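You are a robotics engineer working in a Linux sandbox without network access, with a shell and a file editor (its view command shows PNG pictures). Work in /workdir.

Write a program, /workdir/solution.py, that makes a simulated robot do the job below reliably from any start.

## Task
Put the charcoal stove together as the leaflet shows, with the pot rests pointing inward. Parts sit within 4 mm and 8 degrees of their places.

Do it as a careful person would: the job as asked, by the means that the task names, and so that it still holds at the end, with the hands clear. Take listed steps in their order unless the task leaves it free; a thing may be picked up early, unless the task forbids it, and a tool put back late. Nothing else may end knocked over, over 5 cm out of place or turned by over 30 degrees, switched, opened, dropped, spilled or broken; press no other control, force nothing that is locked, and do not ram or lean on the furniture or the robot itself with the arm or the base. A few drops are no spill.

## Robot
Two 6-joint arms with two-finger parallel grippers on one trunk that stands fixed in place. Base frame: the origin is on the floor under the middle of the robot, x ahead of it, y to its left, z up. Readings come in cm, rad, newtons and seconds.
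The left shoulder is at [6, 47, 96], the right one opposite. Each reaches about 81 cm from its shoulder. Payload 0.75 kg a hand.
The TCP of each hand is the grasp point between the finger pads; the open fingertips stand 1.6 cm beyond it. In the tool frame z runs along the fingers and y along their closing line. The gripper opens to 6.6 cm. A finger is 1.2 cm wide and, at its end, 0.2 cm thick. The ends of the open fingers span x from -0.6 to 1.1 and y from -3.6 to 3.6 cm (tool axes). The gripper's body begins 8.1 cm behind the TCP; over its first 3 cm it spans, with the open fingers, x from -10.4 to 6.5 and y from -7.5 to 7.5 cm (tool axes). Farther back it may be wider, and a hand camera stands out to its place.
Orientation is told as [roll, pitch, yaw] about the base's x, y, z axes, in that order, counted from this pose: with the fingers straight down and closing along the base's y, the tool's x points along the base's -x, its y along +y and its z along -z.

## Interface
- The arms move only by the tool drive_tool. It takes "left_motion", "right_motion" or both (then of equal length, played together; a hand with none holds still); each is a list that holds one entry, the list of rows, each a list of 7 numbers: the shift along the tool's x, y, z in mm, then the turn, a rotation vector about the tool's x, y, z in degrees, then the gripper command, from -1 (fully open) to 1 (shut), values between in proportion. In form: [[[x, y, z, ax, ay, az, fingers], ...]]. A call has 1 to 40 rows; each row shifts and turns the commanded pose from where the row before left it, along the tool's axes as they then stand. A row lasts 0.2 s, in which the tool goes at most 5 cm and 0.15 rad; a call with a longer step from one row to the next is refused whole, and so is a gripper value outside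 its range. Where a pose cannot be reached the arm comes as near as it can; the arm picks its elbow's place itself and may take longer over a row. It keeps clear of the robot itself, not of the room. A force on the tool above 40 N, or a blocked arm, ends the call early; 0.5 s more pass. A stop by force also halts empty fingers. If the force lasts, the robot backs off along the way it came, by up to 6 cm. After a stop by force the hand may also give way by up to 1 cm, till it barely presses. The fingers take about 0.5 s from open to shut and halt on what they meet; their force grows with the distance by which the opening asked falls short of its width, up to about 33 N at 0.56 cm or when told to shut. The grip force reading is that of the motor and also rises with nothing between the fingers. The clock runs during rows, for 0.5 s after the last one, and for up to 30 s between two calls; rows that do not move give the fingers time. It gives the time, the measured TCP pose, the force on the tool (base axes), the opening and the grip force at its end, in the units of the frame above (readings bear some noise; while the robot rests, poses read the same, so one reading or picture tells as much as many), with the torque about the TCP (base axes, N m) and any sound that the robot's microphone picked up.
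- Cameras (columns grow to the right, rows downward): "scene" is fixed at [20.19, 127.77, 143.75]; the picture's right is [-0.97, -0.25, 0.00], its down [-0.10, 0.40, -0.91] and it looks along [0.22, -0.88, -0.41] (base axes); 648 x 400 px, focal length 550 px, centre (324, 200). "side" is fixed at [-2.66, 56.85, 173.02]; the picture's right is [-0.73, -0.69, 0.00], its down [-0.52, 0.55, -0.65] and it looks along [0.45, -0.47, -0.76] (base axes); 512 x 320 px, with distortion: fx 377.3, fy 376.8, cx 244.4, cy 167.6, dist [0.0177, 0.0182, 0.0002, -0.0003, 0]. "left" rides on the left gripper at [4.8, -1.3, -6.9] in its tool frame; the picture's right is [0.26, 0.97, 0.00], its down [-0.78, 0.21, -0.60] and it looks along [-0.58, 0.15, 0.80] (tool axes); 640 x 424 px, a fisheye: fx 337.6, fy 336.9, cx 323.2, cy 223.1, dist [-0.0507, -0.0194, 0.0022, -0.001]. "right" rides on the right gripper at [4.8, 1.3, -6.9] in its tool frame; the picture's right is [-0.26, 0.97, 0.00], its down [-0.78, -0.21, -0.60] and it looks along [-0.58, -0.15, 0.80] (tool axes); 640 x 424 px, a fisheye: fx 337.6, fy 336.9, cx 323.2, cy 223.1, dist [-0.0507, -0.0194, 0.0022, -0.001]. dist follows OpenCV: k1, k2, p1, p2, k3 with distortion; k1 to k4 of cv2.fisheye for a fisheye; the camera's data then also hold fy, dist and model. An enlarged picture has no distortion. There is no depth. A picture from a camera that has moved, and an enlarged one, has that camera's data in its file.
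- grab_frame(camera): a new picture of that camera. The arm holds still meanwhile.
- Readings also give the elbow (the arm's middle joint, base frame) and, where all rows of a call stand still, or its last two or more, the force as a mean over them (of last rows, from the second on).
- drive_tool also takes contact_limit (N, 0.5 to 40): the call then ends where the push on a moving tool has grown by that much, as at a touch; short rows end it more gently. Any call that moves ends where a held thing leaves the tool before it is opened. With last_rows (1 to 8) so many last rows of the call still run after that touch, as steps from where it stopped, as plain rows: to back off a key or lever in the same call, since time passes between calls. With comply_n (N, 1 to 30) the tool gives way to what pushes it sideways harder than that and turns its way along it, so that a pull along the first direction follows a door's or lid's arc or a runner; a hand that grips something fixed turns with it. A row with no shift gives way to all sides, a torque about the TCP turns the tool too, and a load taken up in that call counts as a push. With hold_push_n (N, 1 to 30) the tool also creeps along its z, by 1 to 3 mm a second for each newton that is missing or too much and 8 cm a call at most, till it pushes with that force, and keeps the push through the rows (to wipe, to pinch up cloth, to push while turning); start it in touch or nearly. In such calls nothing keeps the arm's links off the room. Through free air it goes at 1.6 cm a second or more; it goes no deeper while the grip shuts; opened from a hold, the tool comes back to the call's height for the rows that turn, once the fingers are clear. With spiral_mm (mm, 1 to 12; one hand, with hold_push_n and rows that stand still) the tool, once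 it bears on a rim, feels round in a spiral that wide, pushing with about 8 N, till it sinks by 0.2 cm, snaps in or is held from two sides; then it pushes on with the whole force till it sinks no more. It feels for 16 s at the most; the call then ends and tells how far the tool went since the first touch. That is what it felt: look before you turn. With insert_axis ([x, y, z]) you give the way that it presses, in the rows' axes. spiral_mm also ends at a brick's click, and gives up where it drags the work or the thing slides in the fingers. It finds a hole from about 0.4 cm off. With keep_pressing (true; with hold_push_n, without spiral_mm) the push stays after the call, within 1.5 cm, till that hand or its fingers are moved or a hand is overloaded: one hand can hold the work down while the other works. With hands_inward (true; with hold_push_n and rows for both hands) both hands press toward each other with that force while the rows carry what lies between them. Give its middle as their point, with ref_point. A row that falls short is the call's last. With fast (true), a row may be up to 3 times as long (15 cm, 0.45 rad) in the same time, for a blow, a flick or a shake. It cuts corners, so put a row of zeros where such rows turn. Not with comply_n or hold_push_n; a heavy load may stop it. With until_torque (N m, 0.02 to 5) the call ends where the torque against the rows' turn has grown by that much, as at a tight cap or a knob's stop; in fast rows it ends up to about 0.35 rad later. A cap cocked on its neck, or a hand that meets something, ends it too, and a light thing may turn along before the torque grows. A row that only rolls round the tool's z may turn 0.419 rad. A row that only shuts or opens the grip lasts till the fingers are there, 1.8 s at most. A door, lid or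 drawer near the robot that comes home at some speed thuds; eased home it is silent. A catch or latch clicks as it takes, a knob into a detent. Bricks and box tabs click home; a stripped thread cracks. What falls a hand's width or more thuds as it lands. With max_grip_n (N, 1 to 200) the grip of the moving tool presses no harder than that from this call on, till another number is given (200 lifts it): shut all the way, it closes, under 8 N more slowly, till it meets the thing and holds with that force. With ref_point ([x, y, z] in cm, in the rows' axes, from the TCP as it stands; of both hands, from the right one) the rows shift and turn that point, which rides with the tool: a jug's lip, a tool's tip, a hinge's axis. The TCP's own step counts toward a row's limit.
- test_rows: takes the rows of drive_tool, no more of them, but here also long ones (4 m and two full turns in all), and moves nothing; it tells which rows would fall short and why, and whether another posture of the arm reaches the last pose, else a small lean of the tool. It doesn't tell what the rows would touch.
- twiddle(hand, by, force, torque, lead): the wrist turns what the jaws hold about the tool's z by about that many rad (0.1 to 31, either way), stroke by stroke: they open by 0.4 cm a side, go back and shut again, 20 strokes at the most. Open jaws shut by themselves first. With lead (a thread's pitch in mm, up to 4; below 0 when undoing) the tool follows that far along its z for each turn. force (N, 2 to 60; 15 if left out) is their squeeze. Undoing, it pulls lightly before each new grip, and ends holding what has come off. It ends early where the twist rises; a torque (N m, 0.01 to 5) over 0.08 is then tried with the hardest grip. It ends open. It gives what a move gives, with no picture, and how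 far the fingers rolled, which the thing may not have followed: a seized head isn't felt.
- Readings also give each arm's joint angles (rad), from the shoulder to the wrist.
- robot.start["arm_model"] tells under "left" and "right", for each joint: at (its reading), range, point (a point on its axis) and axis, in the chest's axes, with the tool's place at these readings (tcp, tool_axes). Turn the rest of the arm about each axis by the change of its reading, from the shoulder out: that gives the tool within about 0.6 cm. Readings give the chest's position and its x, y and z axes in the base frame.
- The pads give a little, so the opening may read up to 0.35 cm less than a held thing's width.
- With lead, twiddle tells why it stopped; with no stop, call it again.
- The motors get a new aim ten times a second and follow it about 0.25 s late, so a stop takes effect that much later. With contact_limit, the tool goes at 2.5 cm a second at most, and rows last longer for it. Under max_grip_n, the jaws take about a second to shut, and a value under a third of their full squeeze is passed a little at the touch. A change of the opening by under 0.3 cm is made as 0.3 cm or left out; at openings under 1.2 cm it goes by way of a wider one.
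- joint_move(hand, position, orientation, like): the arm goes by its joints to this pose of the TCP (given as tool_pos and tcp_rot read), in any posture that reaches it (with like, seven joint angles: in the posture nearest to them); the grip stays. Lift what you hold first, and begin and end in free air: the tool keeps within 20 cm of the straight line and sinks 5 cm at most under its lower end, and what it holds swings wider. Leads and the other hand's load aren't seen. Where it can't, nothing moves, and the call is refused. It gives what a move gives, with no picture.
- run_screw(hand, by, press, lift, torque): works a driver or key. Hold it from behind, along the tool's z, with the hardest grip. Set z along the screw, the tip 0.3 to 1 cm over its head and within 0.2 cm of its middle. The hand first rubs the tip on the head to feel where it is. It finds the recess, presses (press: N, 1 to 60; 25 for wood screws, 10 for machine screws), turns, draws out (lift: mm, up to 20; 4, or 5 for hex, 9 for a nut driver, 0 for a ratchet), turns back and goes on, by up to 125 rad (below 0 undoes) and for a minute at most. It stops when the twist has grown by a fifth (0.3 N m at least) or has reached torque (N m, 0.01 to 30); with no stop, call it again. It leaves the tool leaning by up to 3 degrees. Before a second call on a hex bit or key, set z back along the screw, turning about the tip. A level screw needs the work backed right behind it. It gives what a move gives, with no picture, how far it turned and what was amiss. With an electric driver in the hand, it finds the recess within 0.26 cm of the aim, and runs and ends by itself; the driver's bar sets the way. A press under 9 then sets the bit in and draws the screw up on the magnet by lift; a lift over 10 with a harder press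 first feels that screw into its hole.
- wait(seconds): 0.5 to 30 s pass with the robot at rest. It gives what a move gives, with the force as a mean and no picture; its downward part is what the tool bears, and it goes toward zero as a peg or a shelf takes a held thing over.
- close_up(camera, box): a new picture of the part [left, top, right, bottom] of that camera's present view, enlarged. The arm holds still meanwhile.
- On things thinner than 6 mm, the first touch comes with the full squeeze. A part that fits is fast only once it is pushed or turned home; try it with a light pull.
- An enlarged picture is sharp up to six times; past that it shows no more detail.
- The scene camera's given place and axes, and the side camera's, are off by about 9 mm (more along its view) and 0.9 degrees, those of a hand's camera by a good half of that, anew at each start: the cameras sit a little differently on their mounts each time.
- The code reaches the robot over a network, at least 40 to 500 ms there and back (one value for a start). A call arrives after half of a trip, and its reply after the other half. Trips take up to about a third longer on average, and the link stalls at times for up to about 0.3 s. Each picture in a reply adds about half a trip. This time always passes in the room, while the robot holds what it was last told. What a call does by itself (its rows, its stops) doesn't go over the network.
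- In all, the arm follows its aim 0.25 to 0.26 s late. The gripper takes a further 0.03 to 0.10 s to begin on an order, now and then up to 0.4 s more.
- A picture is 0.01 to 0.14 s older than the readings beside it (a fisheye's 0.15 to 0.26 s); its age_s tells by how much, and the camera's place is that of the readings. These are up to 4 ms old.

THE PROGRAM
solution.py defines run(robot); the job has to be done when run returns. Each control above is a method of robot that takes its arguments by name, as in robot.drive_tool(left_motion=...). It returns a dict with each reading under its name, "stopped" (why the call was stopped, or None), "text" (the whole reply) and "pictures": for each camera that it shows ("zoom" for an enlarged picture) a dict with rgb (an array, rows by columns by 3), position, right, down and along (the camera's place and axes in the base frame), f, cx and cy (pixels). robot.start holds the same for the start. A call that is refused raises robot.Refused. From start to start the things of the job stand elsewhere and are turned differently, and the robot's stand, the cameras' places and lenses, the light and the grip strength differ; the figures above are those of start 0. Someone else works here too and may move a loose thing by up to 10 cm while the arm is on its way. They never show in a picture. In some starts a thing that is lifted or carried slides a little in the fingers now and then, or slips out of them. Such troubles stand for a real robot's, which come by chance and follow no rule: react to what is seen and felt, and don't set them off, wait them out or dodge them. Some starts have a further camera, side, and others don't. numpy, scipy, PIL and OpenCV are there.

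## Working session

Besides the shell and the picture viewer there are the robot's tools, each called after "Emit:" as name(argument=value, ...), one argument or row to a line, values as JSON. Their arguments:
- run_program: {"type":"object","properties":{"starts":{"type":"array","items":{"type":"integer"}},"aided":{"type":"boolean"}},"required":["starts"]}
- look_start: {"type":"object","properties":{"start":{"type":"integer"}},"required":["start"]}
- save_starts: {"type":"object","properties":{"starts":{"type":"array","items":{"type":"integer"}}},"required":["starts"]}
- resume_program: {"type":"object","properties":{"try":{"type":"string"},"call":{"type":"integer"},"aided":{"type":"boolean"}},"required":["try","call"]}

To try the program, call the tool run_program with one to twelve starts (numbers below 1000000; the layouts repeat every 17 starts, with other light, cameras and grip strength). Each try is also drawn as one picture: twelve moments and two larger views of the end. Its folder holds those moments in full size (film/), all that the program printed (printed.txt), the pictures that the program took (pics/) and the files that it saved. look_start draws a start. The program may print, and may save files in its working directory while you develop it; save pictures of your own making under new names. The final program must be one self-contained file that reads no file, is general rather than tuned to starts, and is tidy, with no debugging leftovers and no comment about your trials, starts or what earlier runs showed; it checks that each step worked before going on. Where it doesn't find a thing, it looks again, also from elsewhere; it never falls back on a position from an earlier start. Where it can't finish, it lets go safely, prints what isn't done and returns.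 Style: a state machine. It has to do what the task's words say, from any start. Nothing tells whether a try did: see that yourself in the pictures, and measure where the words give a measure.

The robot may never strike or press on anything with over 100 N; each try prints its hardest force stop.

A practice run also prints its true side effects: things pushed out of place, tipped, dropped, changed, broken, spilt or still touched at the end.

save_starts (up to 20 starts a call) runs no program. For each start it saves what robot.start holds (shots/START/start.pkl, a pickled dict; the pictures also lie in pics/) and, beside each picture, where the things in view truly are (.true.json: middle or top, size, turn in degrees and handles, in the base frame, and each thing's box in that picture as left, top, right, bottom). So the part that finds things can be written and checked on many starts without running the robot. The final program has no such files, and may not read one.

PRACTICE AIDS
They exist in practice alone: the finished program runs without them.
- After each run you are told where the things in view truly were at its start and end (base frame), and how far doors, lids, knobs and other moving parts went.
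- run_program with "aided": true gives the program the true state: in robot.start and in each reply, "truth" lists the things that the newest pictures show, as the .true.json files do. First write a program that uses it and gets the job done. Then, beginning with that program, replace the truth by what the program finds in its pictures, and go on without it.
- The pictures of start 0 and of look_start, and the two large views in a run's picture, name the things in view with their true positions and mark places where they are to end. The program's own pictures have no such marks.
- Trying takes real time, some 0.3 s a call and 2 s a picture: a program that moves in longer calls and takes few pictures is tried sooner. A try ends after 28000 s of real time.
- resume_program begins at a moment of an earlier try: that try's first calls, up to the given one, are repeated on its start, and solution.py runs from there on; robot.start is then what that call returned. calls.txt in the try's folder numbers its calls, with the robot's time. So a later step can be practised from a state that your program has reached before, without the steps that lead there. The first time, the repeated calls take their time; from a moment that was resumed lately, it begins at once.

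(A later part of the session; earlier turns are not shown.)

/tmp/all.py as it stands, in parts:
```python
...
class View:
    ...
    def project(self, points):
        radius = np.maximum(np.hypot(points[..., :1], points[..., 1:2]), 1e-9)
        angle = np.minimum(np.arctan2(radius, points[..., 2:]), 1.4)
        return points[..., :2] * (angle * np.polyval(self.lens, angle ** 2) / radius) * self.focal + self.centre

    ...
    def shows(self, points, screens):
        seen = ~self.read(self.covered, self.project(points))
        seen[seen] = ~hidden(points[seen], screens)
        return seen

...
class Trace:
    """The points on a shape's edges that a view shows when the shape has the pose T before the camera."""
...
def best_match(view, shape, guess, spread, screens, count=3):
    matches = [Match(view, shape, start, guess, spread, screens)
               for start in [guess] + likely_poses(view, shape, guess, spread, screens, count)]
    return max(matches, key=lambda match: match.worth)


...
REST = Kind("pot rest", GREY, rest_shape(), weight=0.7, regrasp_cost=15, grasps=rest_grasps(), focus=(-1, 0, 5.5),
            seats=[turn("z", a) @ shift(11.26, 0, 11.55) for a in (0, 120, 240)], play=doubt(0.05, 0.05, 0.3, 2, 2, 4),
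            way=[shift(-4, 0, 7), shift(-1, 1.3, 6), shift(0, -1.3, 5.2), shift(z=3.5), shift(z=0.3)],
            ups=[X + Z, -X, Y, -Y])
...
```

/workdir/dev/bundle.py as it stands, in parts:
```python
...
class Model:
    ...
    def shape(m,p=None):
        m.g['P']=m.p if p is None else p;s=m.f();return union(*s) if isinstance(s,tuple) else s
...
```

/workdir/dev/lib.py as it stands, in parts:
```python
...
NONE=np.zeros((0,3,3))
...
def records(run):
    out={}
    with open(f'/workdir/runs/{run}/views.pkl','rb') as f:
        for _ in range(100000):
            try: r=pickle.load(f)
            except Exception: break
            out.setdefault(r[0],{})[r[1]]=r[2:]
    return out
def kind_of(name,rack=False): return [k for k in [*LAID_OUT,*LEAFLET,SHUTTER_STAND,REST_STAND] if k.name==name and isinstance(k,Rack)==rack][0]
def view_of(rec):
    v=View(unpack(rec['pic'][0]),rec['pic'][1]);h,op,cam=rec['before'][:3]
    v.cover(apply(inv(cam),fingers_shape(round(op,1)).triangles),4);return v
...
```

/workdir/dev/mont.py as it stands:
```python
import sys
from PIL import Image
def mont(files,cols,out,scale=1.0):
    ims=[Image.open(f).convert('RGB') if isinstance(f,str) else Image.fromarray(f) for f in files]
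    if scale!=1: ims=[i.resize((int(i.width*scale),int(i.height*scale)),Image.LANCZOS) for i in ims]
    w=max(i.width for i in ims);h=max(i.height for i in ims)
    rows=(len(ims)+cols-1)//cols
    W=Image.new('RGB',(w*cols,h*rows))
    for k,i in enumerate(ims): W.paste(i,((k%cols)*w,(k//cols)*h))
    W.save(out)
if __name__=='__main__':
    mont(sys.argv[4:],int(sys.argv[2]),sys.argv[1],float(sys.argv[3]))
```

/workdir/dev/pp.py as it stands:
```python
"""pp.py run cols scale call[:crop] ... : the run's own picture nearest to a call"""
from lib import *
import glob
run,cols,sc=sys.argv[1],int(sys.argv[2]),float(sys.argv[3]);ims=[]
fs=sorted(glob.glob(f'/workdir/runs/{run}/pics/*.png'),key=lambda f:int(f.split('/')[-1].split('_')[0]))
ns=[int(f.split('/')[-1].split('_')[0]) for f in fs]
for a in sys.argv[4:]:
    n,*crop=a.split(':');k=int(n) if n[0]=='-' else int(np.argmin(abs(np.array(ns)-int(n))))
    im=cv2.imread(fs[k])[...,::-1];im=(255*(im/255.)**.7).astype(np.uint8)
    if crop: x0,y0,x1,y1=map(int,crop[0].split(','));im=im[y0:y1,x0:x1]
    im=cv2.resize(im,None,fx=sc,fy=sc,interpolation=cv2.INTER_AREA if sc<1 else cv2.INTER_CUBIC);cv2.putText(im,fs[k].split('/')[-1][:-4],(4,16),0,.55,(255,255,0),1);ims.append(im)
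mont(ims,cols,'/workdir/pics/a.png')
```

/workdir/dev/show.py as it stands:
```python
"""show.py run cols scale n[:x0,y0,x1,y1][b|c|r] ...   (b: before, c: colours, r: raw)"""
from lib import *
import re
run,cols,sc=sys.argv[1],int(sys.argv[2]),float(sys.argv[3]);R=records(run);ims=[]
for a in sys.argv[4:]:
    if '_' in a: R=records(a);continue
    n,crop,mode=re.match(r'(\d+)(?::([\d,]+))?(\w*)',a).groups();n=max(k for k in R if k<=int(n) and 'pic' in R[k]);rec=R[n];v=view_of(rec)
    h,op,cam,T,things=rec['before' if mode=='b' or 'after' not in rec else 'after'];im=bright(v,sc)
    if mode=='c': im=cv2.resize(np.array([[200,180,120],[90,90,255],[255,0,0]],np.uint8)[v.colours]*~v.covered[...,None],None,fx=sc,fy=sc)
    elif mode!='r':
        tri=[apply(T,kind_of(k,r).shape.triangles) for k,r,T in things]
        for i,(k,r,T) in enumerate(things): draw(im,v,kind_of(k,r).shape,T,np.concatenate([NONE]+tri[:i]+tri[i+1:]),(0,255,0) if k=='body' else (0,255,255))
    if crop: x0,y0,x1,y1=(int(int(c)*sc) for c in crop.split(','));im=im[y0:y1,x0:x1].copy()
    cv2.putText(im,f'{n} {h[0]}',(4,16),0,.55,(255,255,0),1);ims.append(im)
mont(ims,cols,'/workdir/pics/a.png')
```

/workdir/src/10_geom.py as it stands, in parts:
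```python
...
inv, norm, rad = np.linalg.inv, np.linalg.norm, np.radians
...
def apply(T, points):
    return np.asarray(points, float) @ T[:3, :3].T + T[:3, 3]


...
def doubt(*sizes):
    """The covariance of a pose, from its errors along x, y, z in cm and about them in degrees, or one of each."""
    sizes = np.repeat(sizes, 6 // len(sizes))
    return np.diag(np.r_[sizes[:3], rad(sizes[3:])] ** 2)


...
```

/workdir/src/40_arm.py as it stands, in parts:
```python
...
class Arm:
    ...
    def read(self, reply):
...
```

```bash
cd /workdir; grep -n "STATE pick" runs/029_start38/log.txt | tail -3 | cut -c1-160; a=$(grep -n "STATE pick" runs/029_start38/log.txt | tail -2 | head -1 | cut -d: -f1); b=$(grep -n "STATE pick" runs/029_start38/log.txt | tail -1 | cut -d: -f1); sed -n "$((a+14)),${b}p" runs/029_start38/log.txt | cut -c1-150
```

```text
594:331 638s STATE pick (559 real 50 cpu) pot rest right to body [-4. -8. 15.] cost 0.4 at [ 53.7 -24.3  78.3] tilt 3 [-1.  0.  7.]
648:362 694s STATE pick (617 real 52 cpu) pot rest right to body [-4.  8. 15.] cost 1.8 at [ 53.5 -30.3  78.3] tilt 13 [-1.2  0.   6.9]
745:412 774s STATE pick (722 real 55 cpu) pot rest right to body [ 9.  0. 15.] cost 3.0 at [ 53.4 -36.2  78.2] tilt 23 [-3.1  0.   6.8]
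373 714s   move r [ 54.5 -29.6  85.7] err [-0.04  0.02 -0.4 ] F [ 0.  1. -4.]
374 714s    see r pot rest True [0.72] [0.04 -0.04 0.01|-0.9 -0.7 0.2] grip[0.03 -0.01 0.01|-0.9 0.7 -0.3]
374 714s STATE put (634 real 53 cpu)
376 726s   move r [29.8  1.  99.1] err [-0.17  0.12  0.1 ] F [1. 1. 0.]
377 726s    see r pot rest True [0.65] [0.00 0.01 0.02|-0.0 -0.1 0.1] grip[0.04 -0.02 -0.01|-0.9 0.8 -0.4]
377 726s    see r body True [0.74] [0.28 -0.07 -0.10|-0.1 -0.2 -0.1] 
378 729s   move r [27.2  0.7 97.7] err [ 0.29 -0.31 -0.11] F [3. 7. 0.]
379 729s    see r pot rest True [0.75] [-0.01 0.00 0.01|0.1 0.2 0.0] grip[0.04 -0.03 -0.02|-0.8 0.6 -0.4]
379 729s    see r body True [0.73] [0.04 0.04 -0.06|0.2 0.2 0.0] 
380 732s   move r [27.2  3.8 97.1] err [ 0.12 -0.04  0.09] F [-3. -8. -3.]
381 732s    see r pot rest True [0.6  0.66] [0.01 0.00 0.00|0.0 -0.0 -0.0] grip[0.05 -0.03 -0.02|-0.8 0.6 -0.4]
381 732s    see r body True [0.73] [0.07 -0.02 -0.05|0.2 0.0 0.1] 
382 735s   move r [26.7  2.6 95.6] err [ 0.16  0.07 -0.33] F [3. 8. 0.]
383 735s    see r pot rest True [0.62 0.7 ] [0.00 0.00 -0.00|-0.0 -0.1 -0.0] grip[0.05 -0.03 -0.02|-0.8 0.7 -0.4]
383 735s    see r body True [0.73] [0.03 0.02 -0.08|0.2 0.1 0.1] 
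383 735s    off beside 0.19 short 0.30
384 738s   move r [26.5  2.5 95.3] err [-0.05 -0.05  0.05] F [ 3.  7. -0.]
385 738s    see r pot rest True [0.58 0.68] [0.01 -0.00 0.00|-0.0 -0.1 0.0] grip[0.06 -0.03 -0.03|-0.9 0.7 -0.4]
385 738s    see r body True [0.73] [0.03 0.01 -0.04|0.1 0.1 0.0] 
385 738s    off beside 0.12 short 0.07
386 740s   move r [26.7  2.7 95.7] err [0.04 0.18 0.45] F [-4. -6. -3.]
387 740s    see r pot rest True [0.58 0.73] [-0.72 0.01 0.40|-0.3 12.6 -0.4] grip[-0.12 -0.04 0.01|-1.3 -11.8 0.0]
387 740s    see r body True [0.68] [-0.00 -0.00 -0.03|0.1 0.1 0.0] 
387 740s    off beside 1.46 short 0.36
388 743s   move r [26.7  2.6 95.3] err [0.14 0.14 0.48] F [-2.  1.  1.]
389 743s    see r pot rest True [0.79] [0.01 -0.01 -0.02|-0.2 0.1 0.1] grip[-0.12 -0.05 0.03|-1.5 -11.9 -0.1]
389 743s    see r body True [0.72] [0.03 -0.01 -0.06|0.1 0.0 -0.0] 
389 743s    off beside 0.27 short 0.45
390 745s   move r [26.6  2.3 94.8] err [ 0.03 -0.17 -0.1 ] F [-1. -2.  0.]
391 745s    see r pot rest True [0.74] [-0.01 0.01 -0.02|-0.0 0.1 -0.0] grip[-0.13 -0.06 0.06|-1.6 -12.0 -0.1]
391 745s    see r body True [0.69] [0.02 0.00 -0.00|-0.0 0.1 -0.0] 
391 745s    off beside 0.24 short -0.13
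392 748s   move r [26.5  2.4 94.6] err [-0.11 -0.14 -0.3 ] F [-1. -4. -2.]
393 748s    see r pot rest None [] [0.00 -0.00 0.00|-0.0 0.0 0.0] grip[-0.13 -0.06 0.06|-1.6 -12.0 -0.1]
393 748s    see r pot rest None [] [0.00 -0.00 0.00|-0.0 0.0 0.0] grip[-0.13 -0.06 0.06|-1.6 -12.0 -0.1]
393 748s    see r body True [0.73] [0.01 0.01 -0.03|0.1 0.0 0.0] 
393 748s    off beside 0.25 short -0.28
394 750s   move r [26.6  2.5 94.9] err [-0.04 -0.04  0.02] F [ 0. -0. -2.]
395 750s    see r pot rest None [] [0.00 -0.00 0.00|0.0 -0.0 -0.0] grip[-0.13 -0.06 0.06|-1.6 -12.0 -0.1]
395 750s    see r pot rest None [] [0.00 -0.00 0.00|0.0 -0.0 -0.0] grip[-0.13 -0.06 0.06|-1.6 -12.0 -0.1]
395 750s    see r body True [0.74] [-0.01 -0.02 -0.02|0.0 0.0 -0.0] 
395 750s    off beside 0.07 short 0.02
396 753s   move r [26.6  2.5 94. ] err [-0.02  0.02  0.14] F [1. 2. 0.]
397 753s    see r pot rest None [] [0.00 0.00 0.00|-0.0 0.0 -0.0] grip[-0.13 -0.06 0.06|-1.6 -12.0 -0.1]
397 753s    see r pot rest None [] [0.00 0.00 0.00|-0.0 0.0 -0.0] grip[-0.13 -0.06 0.06|-1.6 -12.0 -0.1]
397 753s    see r body True [0.72] [0.01 0.01 -0.01|0.1 0.0 -0.0] 
397 753s    off beside 0.01 short 0.12
398 755s   move r [26.4  2.6 93.1] err [-0.17  0.11  0.34] F [-1.  1.  2.]
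399 755s    see r pot rest None [] [-0.00 -0.00 0.00|0.0 0.0 -0.0] grip[-0.13 -0.06 0.06|-1.6 -12.0 -0.1]
399 755s    see r pot rest None [] [-0.00 -0.00 0.00|0.0 0.0 -0.0] grip[-0.13 -0.06 0.06|-1.6 -12.0 -0.1]
399 755s    see r body True [0.75] [0.03 -0.02 -0.01|0.1 0.0 0.0] 
399 755s    off beside 0.26 short 0.34
400 758s   move r [26.4  2.7 92.8] err [-0.23  0.19  0.32] F [-1. -0.  2.]
401 758s    see r pot rest None [] [0.00 0.00 0.00|0.0 -0.0 0.0] grip[-0.13 -0.06 0.06|-1.6 -12.0 -0.1]
401 758s    see r pot rest None [] [0.00 0.00 0.00|0.0 -0.0 0.0] grip[-0.13 -0.06 0.06|-1.6 -12.0 -0.1]
401 758s    see r body True [0.77] [-0.00 0.00 -0.01|0.1 0.1 -0.0] 
401 758s    off beside 0.35 short -0.02
402 760s   move r [26.2  2.7 91.9] err [-0.44  0.25  0.25] F [-0.  2.  3.]
403 760s    see r pot rest None [] [-0.00 0.00 -0.00|0.0 0.0 -0.0] grip[-0.13 -0.06 0.06|-1.6 -12.0 -0.1]
403 760s    see r pot rest None [] [-0.00 0.00 -0.00|0.0 0.0 -0.0] grip[-0.13 -0.06 0.06|-1.6 -12.0 -0.1]
403 760s    see r body True [0.72] [-0.01 0.02 -0.01|0.1 0.1 -0.0] 
403 760s    off beside 0.54 short 0.24
404 763s   move r [26.1  2.7 91.7] err [-0.47  0.27  0.28] F [-2.  1.  2.]
405 763s    see r pot rest None [] [-0.00 -0.00 0.00|0.0 -0.0 0.0] grip[-0.13 -0.06 0.06|-1.6 -12.0 -0.1]
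405 763s    see r pot rest None [] [-0.00 -0.00 0.00|0.0 -0.0 0.0] grip[-0.13 -0.06 0.06|-1.6 -12.0 -0.1]
405 763s    see r body True [0.72] [-0.02 0.00 -0.01|0.1 0.0 -0.0] 
405 763s    off beside 0.58 short 0.04
406 765s   move r [26.1  2.7 91.6] err [-0.52  0.21  0.12] F [-2. -0.  3.]
407 765s    see r pot rest None [] [0.00 0.00 0.00|-0.0 -0.0 -0.0] grip[-0.13 -0.06 0.06|-1.6 -12.0 -0.1]
407 765s    see r pot rest None [] [0.00 0.00 0.00|-0.0 -0.0 -0.0] grip[-0.13 -0.06 0.06|-1.6 -12.0 -0.1]
407 765s    see r body True [0.74] [0.00 -0.00 -0.01|0.0 0.0 -0.0] 
407 765s    off beside 0.61 short -0.15
408 767s   fingers [('r', 2.22, 2.23, 0.1)]
409 770s !! sound thud, thud, thud, thud
409 770s   move r [28.2  1.8 96.6] err [-0.29 -0.09  0.04] F [-4. -6. -1.]
409 770s STATE check (717 real 55 cpu)
410 773s   move r [30.1 -1.7 99.6] err [0.11 0.07 0.14] F [4. 5. 1.]
411 774s   fingers [('r', 6.6, 6.6, 0.0)]
412 774s    see r body True [0.82] [0.07 -0.07 -0.13|-0.1 -0.1 -0.1] 
412 774s    see r pot rest True [0.49 0.49] [-0.12 0.17 -0.17|0.1 -2.0 -3.8] 
412 774s    see r body True [0.83] [0.00 -0.00 -0.01|-0.0 -0.0 -0.1] 
412 774s CHECK pot rest 1 [-0.12 0.17 -0.17|0.0 -2.0 -3.7]
412 774s STATE choose (722 real 55 cpu)
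412 774s STATE pick (722 real 55 cpu) pot rest right to body [ 9.  0. 15.] cost 3.0 at [ 53.4 -36.2  78.2] tilt 23 [-3.1  0.   6.8]
```

```bash
cd /workdir; c=":220,70,380,300"; dev/py show.py 029_start38 4 2 374$c 385$c 387${c}b 387$c 387${c}r 391$c 393$c 407$c
```

```text
(no output)
```

View /workdir/pics/a.png

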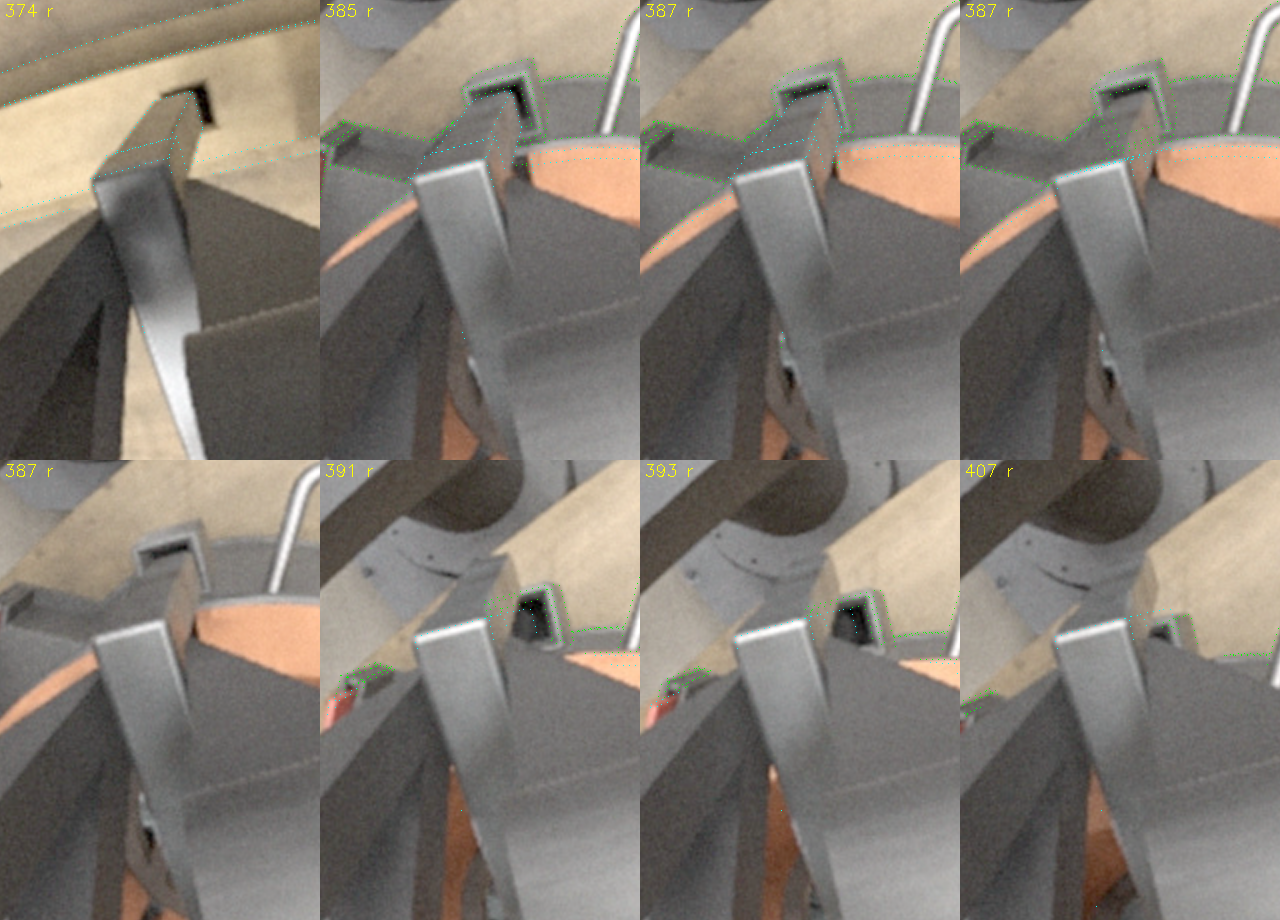

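```bash
cd /workdir; cat dev/l_rel.py; cat dev/lib.py | head -60; grep -h -B2 "sound" runs/02[5-9]*/log.txt | grep -v "^--" | cut -c1-90 | awk '{$1="";$2="";print}' | grep -A1 -E "fingers" | grep -c sound; grep -h sound runs/02[5-9]*/log.txt | awk '{$1="";$2="";print}' | sort | uniq -c | sort -rn | head
```

```text
from lib import *
import re
for run in sorted(glob.glob('/workdir/runs/%s*'%sys.argv[1])):
    run=run.split('/')[-1];R=records(run);L=open(f'/workdir/runs/{run}/log.txt').read();M=moves(run)
    for b in L.split('STATE pick')[1:]:
        h=b.split('\n')[0];c=re.search(r'(\d+) \d+s CHECK lining (\w+) \[(.*)\|.* (.*)\]',b)
        if 'lining' not in h or not c: continue
        n=int(re.findall(r'(\d+) \d+s +see . lining .*grip',b)[-1]);th=R[n]['after'][4];B=th[0][2]
        S,T=min(((S,inv(B)@T) for S in LINING.seats for k,_,T in th if k=='lining' and (inv(B)@T)[2,3]>8.61-9),key=lambda x:norm(apply(B@x[1],LINING.middle))+9*norm(apply(x[0]-x[1],LINING.middle))*(norm(apply(x[0]-x[1],LINING.middle))>3))
        D=inv(S)@T;t=re.search(r'tilt (\d+) \[(.*)\]',h);F=[m for m in M if m[0]<n][-1][-2]
        print(run[9:],c[2],'t'+t[1],'y'+t[2].split()[1],'held',(10*(apply(D,LINING.middle)-LINING.middle)).round().astype(int),np.degrees(to_step(D)[3:]).round().astype(int),'F%.0f'%norm(F),'->',(10*np.array(c[3].split(),float)[:2]).round().astype(int),c[4])
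"""loads src/*.py for offline use"""
import sys,pickle,glob,json,time,os
for _f in sorted(glob.glob('/workdir/src/*.py')): exec(compile(open(_f).read(),_f,'exec'))
sys.path.insert(0,'/workdir/dev')
from mont import mont
np.set_printoptions(precision=2,suppress=True,linewidth=200)
NONE=np.zeros((0,3,3))
def bright(v,sc=1): return cv2.resize((255*(v.rgb/255)**.65).astype(np.uint8),None,fx=sc,fy=sc,interpolation=cv2.INTER_CUBIC)
def draw(im,v,sh,T,screens=NONE,col=(0,255,0)):
    sc=im.shape[0]/v.rgb.shape[0]
    for u,w in np.rint((Trace(v,sh,T,screens,3000).pixels+.5)*sc-.5).astype(int):
        if 0<=w<im.shape[0] and 0<=u<im.shape[1]: im[w,u]=col
    return im
def truth(s):
    out={}
    for f in glob.glob(f'/workdir/shots/{s}/pics/*.true.json'):
        for t in json.load(open(f))['things']: out[tuple(t['centre'])]=t
    return list(out.values())
def unpack(p):
    return {**p,'rgb':cv2.imdecode(p['rgb'],1)} if p['rgb'].ndim<3 else p
def records(run):
    out={}
    with open(f'/workdir/runs/{run}/views.pkl','rb') as f:
        for _ in range(100000):
            try: r=pickle.load(f)
            except Exception: break
            out.setdefault(r[0],{})[r[1]]=r[2:]
    return out
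def kind_of(name,rack=False): return [k for k in [*LAID_OUT,*LEAFLET,SHUTTER_STAND,REST_STAND] if k.name==name and isinstance(k,Rack)==rack][0]
def view_of(rec):
    v=View(unpack(rec['pic'][0]),rec['pic'][1]);h,op,cam=rec['before'][:3]
    v.cover(apply(inv(cam),fingers_shape(round(op,1)).triangles),4);return v
def load_state(run,n):
    class U(pickle.Unpickler):
        def persistent_load(s,i): return eval(i)
    name,d=U(open(f'/workdir/runs/{run}/state_{n}.pkl','rb')).load();J=Job.__new__(Job);J.__dict__.update(d);return name,J
def moves(run):
    out=[]
    with open(f'/workdir/runs/{run}/moves.pkl','rb') as f:
        for _ in range(100000):
            try: out.append(pickle.load(f))
            except Exception: break
    return out
_st0=pickle.load(open('/workdir/shots/0/start.pkl','rb'));ARMS={n:Arm(n,_st0) for n in('right','left')}
1
      2   !! sound thud
      1   !! sound thud, thud, thud, thud
      1   !! sound thud, thud
      1   !! sound crash
```

```bash
cd /workdir; dev/py pp.py 028_start41 4 .5 -104 -98 -92 -86 -80 -74 -68 -62 -56 -50 -44 -38 -32 -26 -20 -14 -10 -6 -3 -1
```

```text
(no output)
```

View /workdir/pics/a.png

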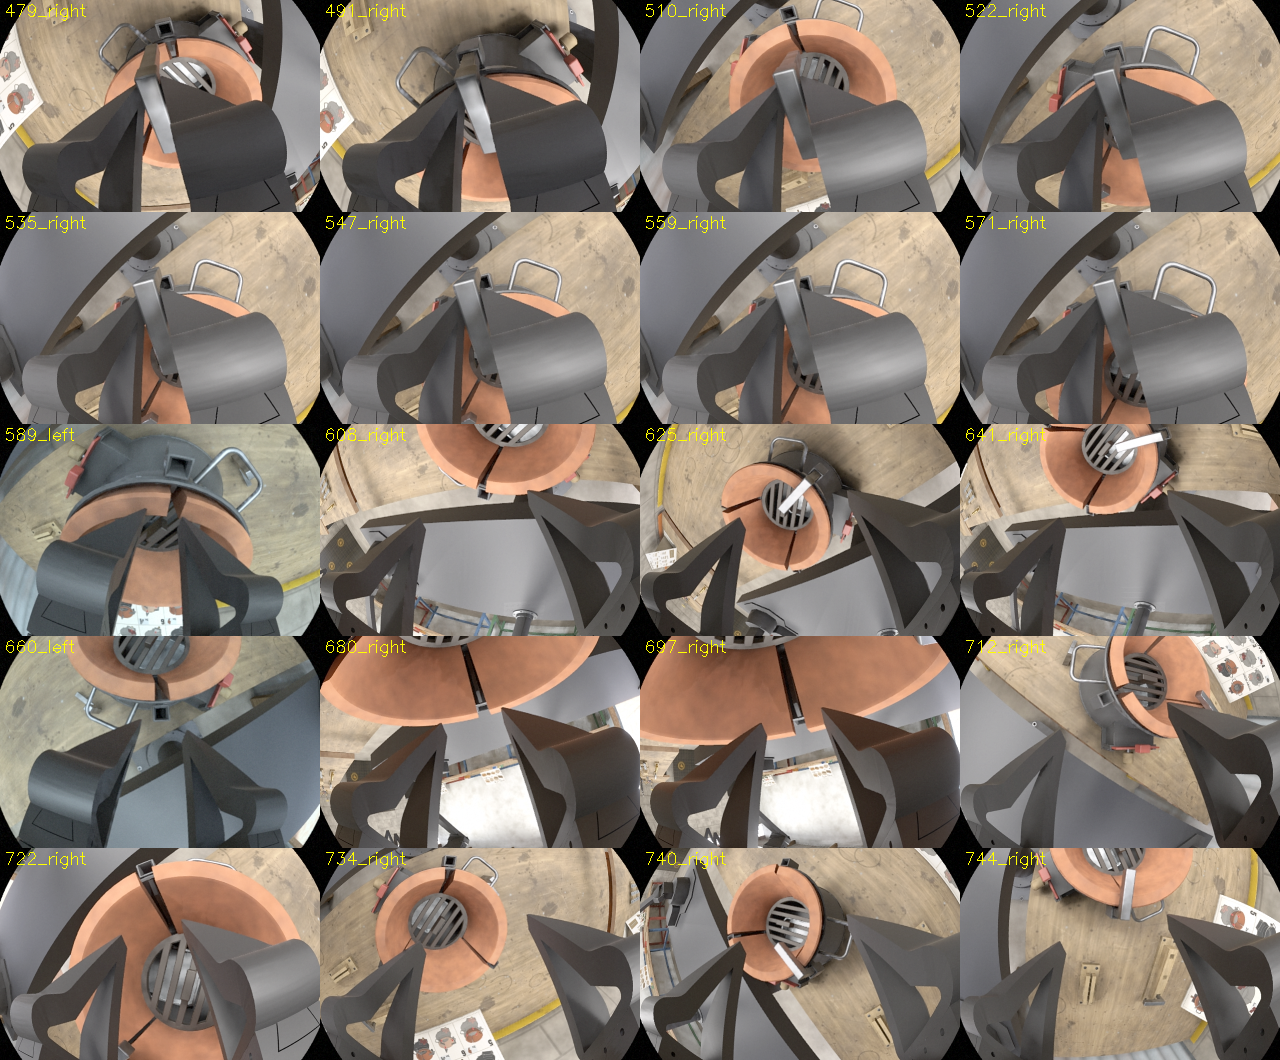

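```bash
cd /workdir; c=":220,70,380,300"; dev/py pp.py 028_start41 5 1.6 518$c 520$c 522$c 524$c 526$c 528$c 531$c 533$c 535$c 547$c
```

```text
(no output)
```

View /workdir/pics/a.png

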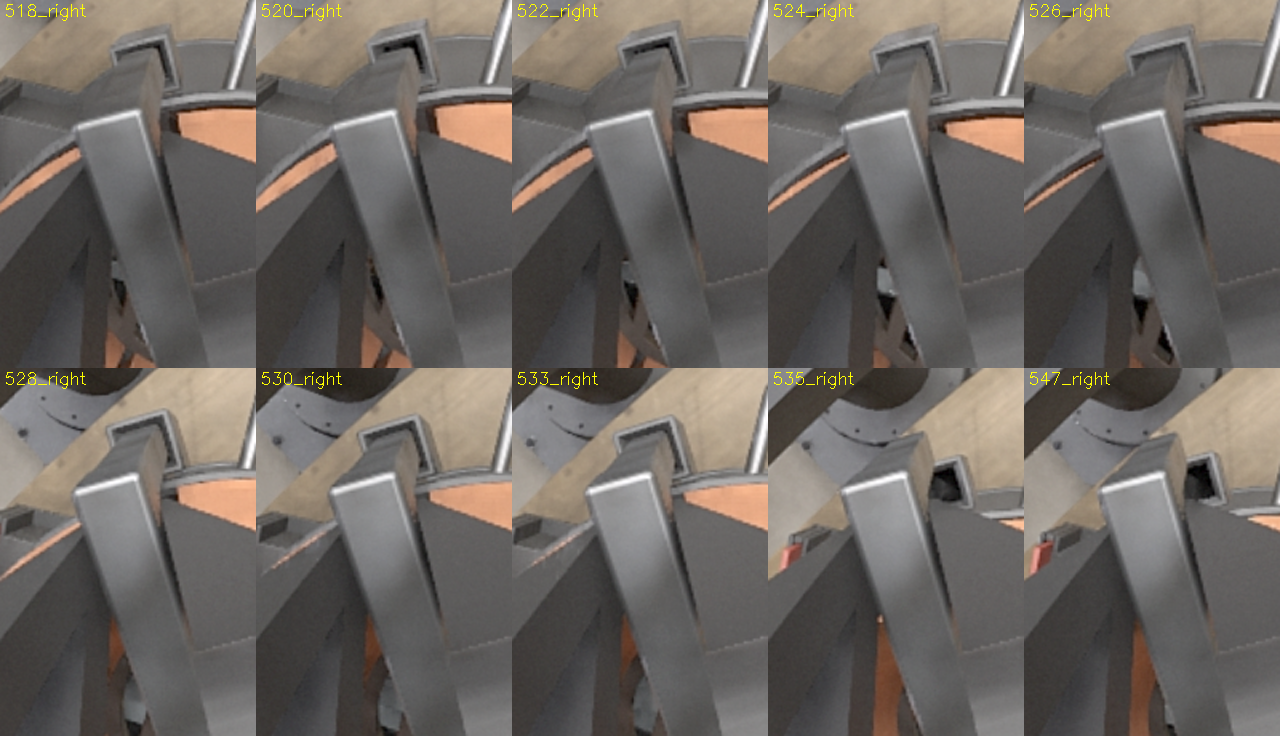

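```bash
cd /workdir; cat > dev/g_moved.py <<'E'
"""every picture in which a held thing was taken to have moved"""
from lib import *
import re
for run in sorted(sum((glob.glob('/workdir/runs/%s*/log.txt'%a) for a in sys.argv[1:]),[])):
    L=open(run).read();run=run.split('/')[-2];R=None
    for n,name,m,d in re.findall(r'(\d+) \d+s +see . ([a-z ]+) True \[([\d. ]+)\] (\[.*\]) grip',L):
        m=np.array(m.split(),float)
        if len(m)<2 or m[1]<max(m[0]+.125,.5): continue
        R=R or records(run);rec=R[int(n)];v=view_of(rec);h,op,cam,T,th=rec['before'];K=kind_of(name)
        i=min((i for i,t in enumerate(th) if t[0]==name),key=lambda i:norm(apply(th[i][2],K.middle)))
        sc=np.concatenate([NONE]+[apply(T,kind_of(k,r).shape.triangles) for j,(k,r,T) in enumerate(th) if j!=i])
        l0,l1=(Trace(v,K.shape,x[4][i][2],sc,900).length for x in (rec['before'],rec['after']))
        print(run,n,name,m,int(l0),int(l1),d,'' if (m[1]-.3)*l1>(m[0]-.3)*l0 else 'REJECT')
E
dev/py g_moved.py 02 | cut -c1-130
```

```text
022_start11 1141 lining [0.36 0.78] 1341 1338 [0.38 0.13 -0.09|1.0 -3.6 -2.7] 
022_start17 393 lining [0.38 0.73] 378 366 [-0.31 0.01 -0.75|3.0 1.6 -1.5] 
022_start3 141 shutter [0.44 0.78] 1074 1155 [0.01 -0.04 -0.62|-0.6 -0.4 0.1] 
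022_start3 215 grate [0.51 0.75] 3446 3259 [0.01 -0.00 -0.51|-0.5 0.5 0.2] 
022_start3 349 lining [0.38 0.96] 528 531 [0.02 -0.17 -0.58|-3.1 0.3 -2.8] 
022_start3 393 pot rest [0.4  0.73] 648 579 [0.24 0.00 -0.57|-0.5 -6.8 -0.0] 
023_start19 167 lining [0.37 0.71] 831 879 [-0.23 -0.12 -0.60|-0.7 1.2 0.6] 
023_start20 171 lining [0.46 0.83] 936 912 [-0.07 -0.03 -0.43|0.1 -1.0 0.0] 
025_start19 272 lining [0.62 0.79] 618 600 [0.70 0.47 -0.65|4.6 3.5 6.8] 
025_start19 274 lining [0.45 0.78] 0 0 [-1.91 0.87 -1.80|14.0 14.5 -7.9] REJECT
025_start19 276 lining [0.24 0.66] 0 0 [-2.22 1.23 -2.46|18.1 16.6 -7.6] REJECT
025_start20 53 grate [0.52 0.78] 4151 4087 [0.01 0.00 -0.61|-0.1 0.1 0.1] 
025_start20 140 shutter [0.36 0.79] 1125 1146 [-0.02 0.03 -0.60|0.7 -0.2 0.1] 
025_start20 388 pot rest [0.3  0.73] 465 498 [0.47 0.04 -0.68|0.8 -7.6 -0.2] 
025_start21 177 grate [0.48 0.76] 4745 4689 [-0.00 -0.01 -0.36|0.3 -0.5 0.5] 
025_start21 208 lining [0.65 0.81] 1530 1626 [-0.12 0.24 -0.29|3.4 0.3 -1.5] 
025_start21 358 pot rest [0.51 0.67] 564 552 [-0.04 0.12 -0.35|1.7 -5.8 -0.9] 
026_start15 141 shutter [0.57 0.75] 1071 1101 [0.00 0.03 -0.22|0.5 -0.6 -0.2] 
026_start15 519 pot rest [0.65 0.87] 198 198 [-0.08 0.02 0.08|-0.0 2.0 -0.4] 
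026_start19 59 ash pan [0.17 0.81] 1738 1828 [-0.29 0.00 -0.44|-0.0 -1.7 -0.0] 
026_start19 317 lining [0.35 0.92] 591 603 [-0.03 -0.17 -0.54|-3.0 0.7 -2.0] 
026_start19 494 pot rest [0.63 0.84] 369 339 [0.29 0.06 -0.35|1.8 -4.3 -0.6] 
026_start25 46 grate [0.41 0.81] 2979 3084 [-0.00 0.02 -0.52|-0.3 -0.0 0.3] 
026_start25 433 lining [0.49 0.83] 627 705 [-0.05 0.11 -0.62|3.4 0.8 1.7] 
026_start26 323 pot rest [0.61 0.78] 597 630 [0.06 0.11 -0.22|1.4 -3.8 -0.8] 
026_start26 343 pot rest [0.57 0.76] 552 405 [-0.09 -0.06 -0.24|0.3 -1.6 0.1] 
026_start29 194 grate [0.47 0.75] 4591 4699 [0.06 -0.01 -0.44|0.3 -1.6 0.3] 
026_start29 435 pot rest [0.6  0.73] 306 309 [0.00 0.00 0.00|0.0 -0.0 -0.0] 
026_start29 511 pot rest [0.52 0.8 ] 381 381 [-0.04 -0.00 -0.38|0.5 1.8 -0.3] 
026_start30 217 lining [0.53 0.8 ] 939 912 [-0.14 0.15 -0.49|1.8 -0.0 0.6] 
026_start30 280 lining [0.48 0.83] 699 747 [0.29 -0.22 -0.13|-1.5 -1.0 3.7] 
026_start32 141 shutter [0.33 0.78] 1155 1152 [-0.01 -0.01 -0.66|-0.1 0.2 -0.1] 
026_start32 217 grate [0.31 0.71] 3860 3859 [-0.01 0.00 -1.11|1.4 -0.1 -0.0] 
026_start32 444 lining [0.6  0.74] 792 711 [0.38 0.13 -0.03|0.5 -0.2 -1.9] 
026_start32 471 lining [0.19 0.73] 1245 1116 [-0.74 0.13 -0.57|4.3 1.8 -6.4] 
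027_start12 108 shutter [0.54 0.8 ] 1116 1137 [-0.01 0.03 -0.42|0.3 0.2 0.1] 
027_start12 480 pot rest [0.65 0.84] 474 483 [0.19 0.02 -0.30|0.3 -3.6 0.0] 
027_start3 57 grate [0.28 0.8 ] 3323 3277 [0.01 -0.02 -0.96|1.0 0.1 -0.1] 
027_start3 59 grate [0.59 0.79] 3277 3285 [-0.01 0.05 -0.30|0.5 0.0 0.1] 
027_start3 299 lining [0.35 0.82] 1287 1218 [-0.19 -0.21 -0.88|-2.9 -1.3 -0.3] 
027_start3 364 lining [0.46 0.84] 801 801 [-0.12 0.01 -0.57|1.5 -0.4 1.7] 
027_start3 580 pot rest [0.49 0.82] 519 615 [0.14 -0.02 -0.39|-0.6 -5.0 -0.2] 
029_start38 99 ash pan [0.64 0.78] 576 590 [-0.05 0.06 0.20|-0.1 -1.0 0.5] 
029_start38 387 pot rest [0.58 0.73] 309 213 [-0.72 0.01 0.40|-0.3 12.6 -0.4] 
029_start41 89 ash pan [0.48 0.8 ] 1829 1778 [-0.06 -0.00 -0.33|0.0 7.8 -0.1] 
029_start41 232 grate [0.44 0.67] 3857 3842 [-0.00 0.07 -0.70|1.1 0.1 -0.0] 
029_start41 269 lining [0.61 0.82] 918 915 [-0.07 0.14 -0.37|2.4 -0.1 0.7] 
029_start41 524 pot rest [0.62 0.81] 303 159 [-0.18 -0.10 -0.01|-0.8 2.2 1.1] REJECT
```

```bash
cd /workdir; for r in 026 027 029; do dev/py l_rel.py $r; done
```

```text
15 1 t21 y-0.5 held [2 0 7] [0 0 0] F2 -> [2 0] 0.7
15 0 t62 y4.6 held [2 0 0] [0 0 1] F4 -> [ 1 -1] -0.3
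15 2 t63 y-4.6 held [2 0 0] [0 0 1] F2 -> [2 0] -1.2
19 1 t21 y-0.5 held [0 1 9] [0 0 0] F2 -> [0 1] 2.1
19 0 t62 y-0.1 held [ 2 -4  6] [ 0  0 -1] F2 -> [ 1 -3] -2.7
19 2 t62 y-4.6 held [0 1 0] [0 0 2] F10 -> [1 0] 0.2
25 0 t21 y0.5 held [2 0 7] [0 0 0] F3 -> [1 1] 2.0
25 1 t36 y-1. held [1 0 8] [0 0 0] F2 -> [ 1 -2] -2.1
25 2 t62 y4.6 held [1 1 0] [0 0 2] F3 -> [ 2 -1] -0.4
26 0 t21 y-3.3 held [1 0 5] [0 0 0] F3 -> [2 3] 2.2
26 1 t36 y-1. held [1 0 8] [0 0 0] F2 -> [ 0 -1] -2.0
26 2 t62 y4.6 held [2 3 0] [0 0 2] F3 -> [ 1 -2] -1.8
28 0 t21 y-3.3 held [ 1 -2  9] [0 0 1] F2 -> [0 2] -0.3
28 1 t62 y-4.6 held [0 2 0] [0 0 0] F3 -> [ 0 -2] -1.2
28 2 t62 y4.6 held [0 2 0] [0 0 0] F2 -> [0 1] -0.2
29 1 t21 y-1.2 held [ 3  0 10] [0 0 0] F3 -> [ 1 -2] -2.2
29 0 t49 y0.5 held [ 3 -1  6] [0 0 0] F2 -> [ 2 -1] 0.2
29 2 t62 y-3.6 held [ 1 -2  0] [ 0  0 -2] F5 -> [0 1] -0.8
30 0 t21 y0.5 held [ 1 -1  8] [0 0 0] F3 -> [2 2] 2.1
30 1 t36 y-1. held [ 0 -1  8] [0 0 0] F2 -> [ 0 -2] -1.4
30 2 t62 y4.6 held [2 2 0] [0 0 2] F2 -> [-1 -1] 0.2
31 1 t21 y-0.5 held [1 1 9] [0 0 0] F2 -> [1 1] 0.6
31 0 t49 y1.3 held [4 2 7] [0 0 0] F2 -> [2 3] 2.8
31 2 t25 y-0.1 held [1 0 8] [0 0 1] F2 -> [1 1] -0.6
32 2 t62 y-4.6 held [ 0 -1  6] [0 0 0] F3 -> [ 0 -1] -0.8
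32 0 t62 y3.6 held [-2  0  5] [0 0 0] F4 -> [-1  1] 1.5
12 None t21 y-0.5 held [3 0 8] [0 0 0] F2 -> [ 2 -2] -1.9
12 1 t21 y-2.6 held [1 0 8] [0 0 0] F2 -> [1 3] 1.6
12 None t49 y0.5 held [ 1 -1 10] [0 0 0] F2 -> [ 0 -1] -0.5
12 0 t48 y1.3 held [2 1 9] [0 0 0] F3 -> [ 1 -1] -0.7
12 None t62 y-3.6 held [1 3 0] [0 0 2] F3 -> [0 1] -0.4
12 2 t26 y-0.2 held [ 0 -1  9] [0 0 0] F2 -> [0 1] 0.7
3 None t21 y-0.5 held [ 0 -1  7] [0 0 0] F2 -> [ 0 -1] -1.5
3 1 t20 y-3.3 held [2 0 8] [0 0 0] F2 -> [2 2] 2.5
3 None t49 y1.3 held [0 0 8] [0 0 2] F2 -> [0 0] 1.5
3 0 t28 y3.1 held [ 1 -1  8] [0 0 0] F3 -> [ 1 -1] -1.9
3 None t62 y-4.6 held [2 2 0] [0 0 3] F3 -> [ 2 -1] -1.2
3 2 t21 y-0.5 held [0 0 8] [-1  0  0] F1 -> [-1  0] 0.1
38 0 t21 y0.5 held [ 2 -2  8] [0 0 0] F3 -> [0 2] -0.4
38 1 t49 y-1.3 held [2 0 7] [0 0 0] F2 -> [ 1 -2] -2.5
38 2 t62 y4.6 held [0 2 0] [0 0 0] F3 -> [ 0 -2] -1.0
41 0 t21 y0.5 held [ 1 -2  9] [-1  0  0] F3 -> [ 0 -1] -1.8
41 1 t49 y-1.3 held [1 0 8] [0 0 0] F2 -> [ 1 -1] -1.7
41 2 t62 y4.6 held [ 0 -1  0] [ 0  0 -2] F3 -> [ 0 -2] 0.0Traceback (most recent call last):
  File "/workdir/dev/l_rel.py", line 8, in <module>
    n=int(re.findall(r'(\d+) \d+s +see . lining .*grip',b)[-1]);th=R[n]['after'][4];B=th[0][2]
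          ~~~~~~~~~~~~~~~~~~~~~~~~~~~~~~~~~~~~~~~~~~~~~~~~^^^^
IndexError: list index out of range
```

```bash
cd /workdir; python3 - <<'E'
import json,glob
f=sorted(glob.glob('/workdir/shots/0/pics/*.true.json'))[2];d=json.load(open(f));print(f,list(d))
for t in d['things']:
    if t['name'] in('clay lining','stove body'): print(t)
E
```

```text
/workdir/shots/0/pics/000_scene.true.json ['time_s', 'things']
{'name': 'clay lining', 'centre': [54.5, 24.5, 77.8], 'size': [6.9, 17.1, 7.6], 'yaw': 79.0, 'tilt': 0, 'foot_top_z': [74.0, 81.6], 'box': [264, 238, 330, 280]}
{'name': 'clay lining', 'centre': [69.0, 43.4, 77.8], 'size': [6.9, 17.1, 7.6], 'yaw': -84.0, 'tilt': 0, 'foot_top_z': [74.0, 81.6], 'box': [156, 274, 237, 326]}
{'name': 'clay lining', 'centre': [42.0, 40.3, 77.8], 'size': [6.9, 17.1, 7.6], 'yaw': 31.0, 'tilt': 0, 'foot_top_z': [74.0, 81.6], 'box': [311, 272, 354, 344]}
{'name': 'stove body', 'centre': [58.5, 0.0, 81.3], 'size': [28.0, 25.2, 14.6], 'yaw': -90.0, 'tilt': 0, 'foot_top_z': [74.0, 88.6], 'box': [262, 164, 357, 244]}
```

View /workdir/start0/pics/000_side.png

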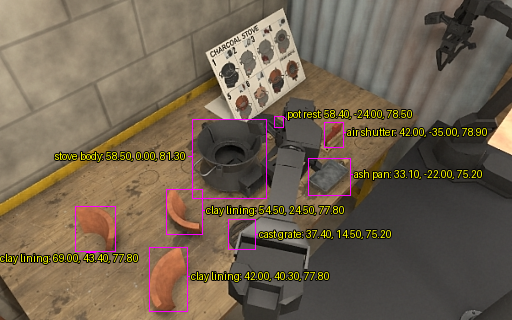

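```bash
cd /workdir; cat > dev/g_phantom.py <<'E'
"""scores of seated rests, and of phantoms on empty sockets, in the pictures of check and review"""
from lib import *
import re
def stat(v,K,T,sc):
    m=best_match(v,K.shape,T,K.play+doubt(.1,.5),sc)
    if m.length<120: return None
    p=apply(m.pose,K.skin);s=v.shows(p,np.r_[apply(m.pose,K.shape.triangles),sc])&(K.skin_normals[:,2]>.5)
    return m.worth,(v.read(v.colours,v.project(p[s]))==K.colour).mean() if s.any() else 1,m.length
real,fake=[],[]
for run in sorted(sum((glob.glob('/workdir/runs/%s*/log.txt'%a) for a in sys.argv[1:]),[])):
    L=open(run).read();run=run.split('/')[-2];R=records(run)
    for n in sorted(set(map(int,re.findall(r'(\d+) \d+s CHECK pot rest \d',L)))|{int(n)-k for n in re.findall(r'(\d+) \d+s REVIEW pot',L) for k in (2,4)}):
        if 'pic' not in R.get(n,{}): continue
        v=view_of(R[n]);th=R[n]['after'][4];B=th[0][2];tri=[apply(T,kind_of(k,r).shape.triangles) for k,r,T in th]
        for S in REST.seats:
            i=[i for i,t in enumerate(th) if t[0]=='pot rest' and norm((t[2]-B@S)[:3,3])<1]
            s=stat(v,REST,B@S,np.concatenate([t for j,t in enumerate(tri) if j not in i]))
            if s: (real if i else fake).append(s)
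            if s and (i and (s[0]<.58 or s[1]<.6) or not i and s[0]>.45): print(run,n,'real' if i else 'fake',np.array(s))
for a in (real,fake): print(len(a));print(np.percentile(a,[0,2,10,50,90,98,100],axis=0).T)
E
dev/py g_phantom.py 026 027 025_start2
```

```text
026_start33 454 fake [  0.46   0.   219.  ]
177
[[  0.67   0.7    0.74   0.83   0.88   0.92   0.93]
 [  0.67   0.76   0.84   0.9    1.     1.     1.  ]
 [120.   123.   160.8  285.   402.   415.44 447.  ]]
40
[[  0.12   0.18   0.26   0.32   0.41   0.45   0.46]
 [  0.     0.     0.     0.     0.06   0.3    0.5 ]
 [120.   120.   202.2  246.   258.6  270.66 273.  ]]
```

```bash
cd /workdir; dev/py judge.py $(ls runs | grep -E "^02[2-7]") 2>&1 | sed 's/ l[0-9]([^)]*)//g; s/ r[0-9]([^)]*)//g; s/body tilt.*//'
```

```text
022_start11 1138 p0(-1 0 0|0 0) s0(1 -1 0|0 0) g0(-1 0 0|0 0) 
022_start15 155 p0(0 1 0|1 0) 
022_start17 541 p0(1 0 0|0 0) s0(1 1 0|0 0) g0(0 -1 0|0 0) 
022_start18 428 p0(0 -1 0|-1 0) s0(1 1 0|0 0) g0(0 2 0|0 0) 
022_start3 491 p0(0 0 0|1 0) s0(2 -1 0|0 0) g0(0 0 0|0 0) 
022_start8 697 p0(0 -2 0|0 0) s0(0 1 0|0 0) g0(1 1 0|0 0) 
023_start19 175  
023_start20 175 
023_start21 174 
023_start23 144 
023_start24 181 g0(-119 104 -51|-23 34) 
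023_start27 183 
024_start23 645 p0(1 0 0|1 0) s0(2 1 0|0 0) g0(1 0 0|0 0) 
024_start24 745 p0(1 1 0|0 0) s0(1 0 0|0 0) g0(-1 -1 0|0 0) 
024_start27 79  
025_start15 218 p0(4 -7 -13|0 13) s0(1 -4 -18|0 13) 
025_start19 341 p0(0 1 0|0 0) s0(1 1 0|0 0) g0(-1 1 0|0 0) 
025_start20 484 p0(1 3 0|0 0) s0(1 2 0|0 0) g0(1 0 0|0 0) 
025_start21 419 p0(0 0 0|-1 0) s0(1 0 0|0 2) g0(0 1 0|0 0) 
025_start23 503 p0(0 -2 0|0 0) s0(0 0 0|0 0) g0(3 1 0|0 0) 
025_start27 458 p0(0 0 0|-1 0) s0(0 -1 0|0 0) g0(0 1 0|0 0) 
026_start15 544 p0(0 2 0|0 0) s0(0 1 0|0 0) g0(1 1 0|0 0) 
026_start19 509 p0(0 1 0|-1 0) s0(0 1 0|0 0) g0(0 0 0|0 0) 
026_start25 591 p0(0 -2 0|0 0) s0(1 0 0|0 0) g0(1 0 0|1 0) 
026_start26 528 p0(0 1 0|0 0) s0(0 0 0|0 0) g0(1 0 0|0 0) 
026_start28 456 p0(1 -3 0|0 0) s0(0 -1 0|0 0) g0(2 1 0|0 0) 
026_start29 536 p0(0 -2 0|-1 0) s0(1 1 0|0 0) g0(-1 -1 0|-1 0) 
026_start30 454 p0(1 2 0|0 0) s0(1 1 0|0 0) g0(0 0 0|-1 0) 
026_start31 506 p0(0 3 0|-1 0) s0(1 2 0|0 0) g0(-1 1 0|-1 0) 
026_start32 629 p0(1 3 0|0 0) s0(0 0 0|0 0) g0(1 0 0|-1 0) 
026_start33 502 p0(0 1 0|0 0) s0(0 0 0|0 0) g0(-1 -1 0|0 0) 
027_start12 593 p0(0 -2 0|0 0) s0(1 -1 0|0 0) g0(1 0 0|0 0) 
027_start3 607 p0(0 -1 0|-1 0) s0(1 1 0|0 0) g0(1 0 0|0 0) 
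```

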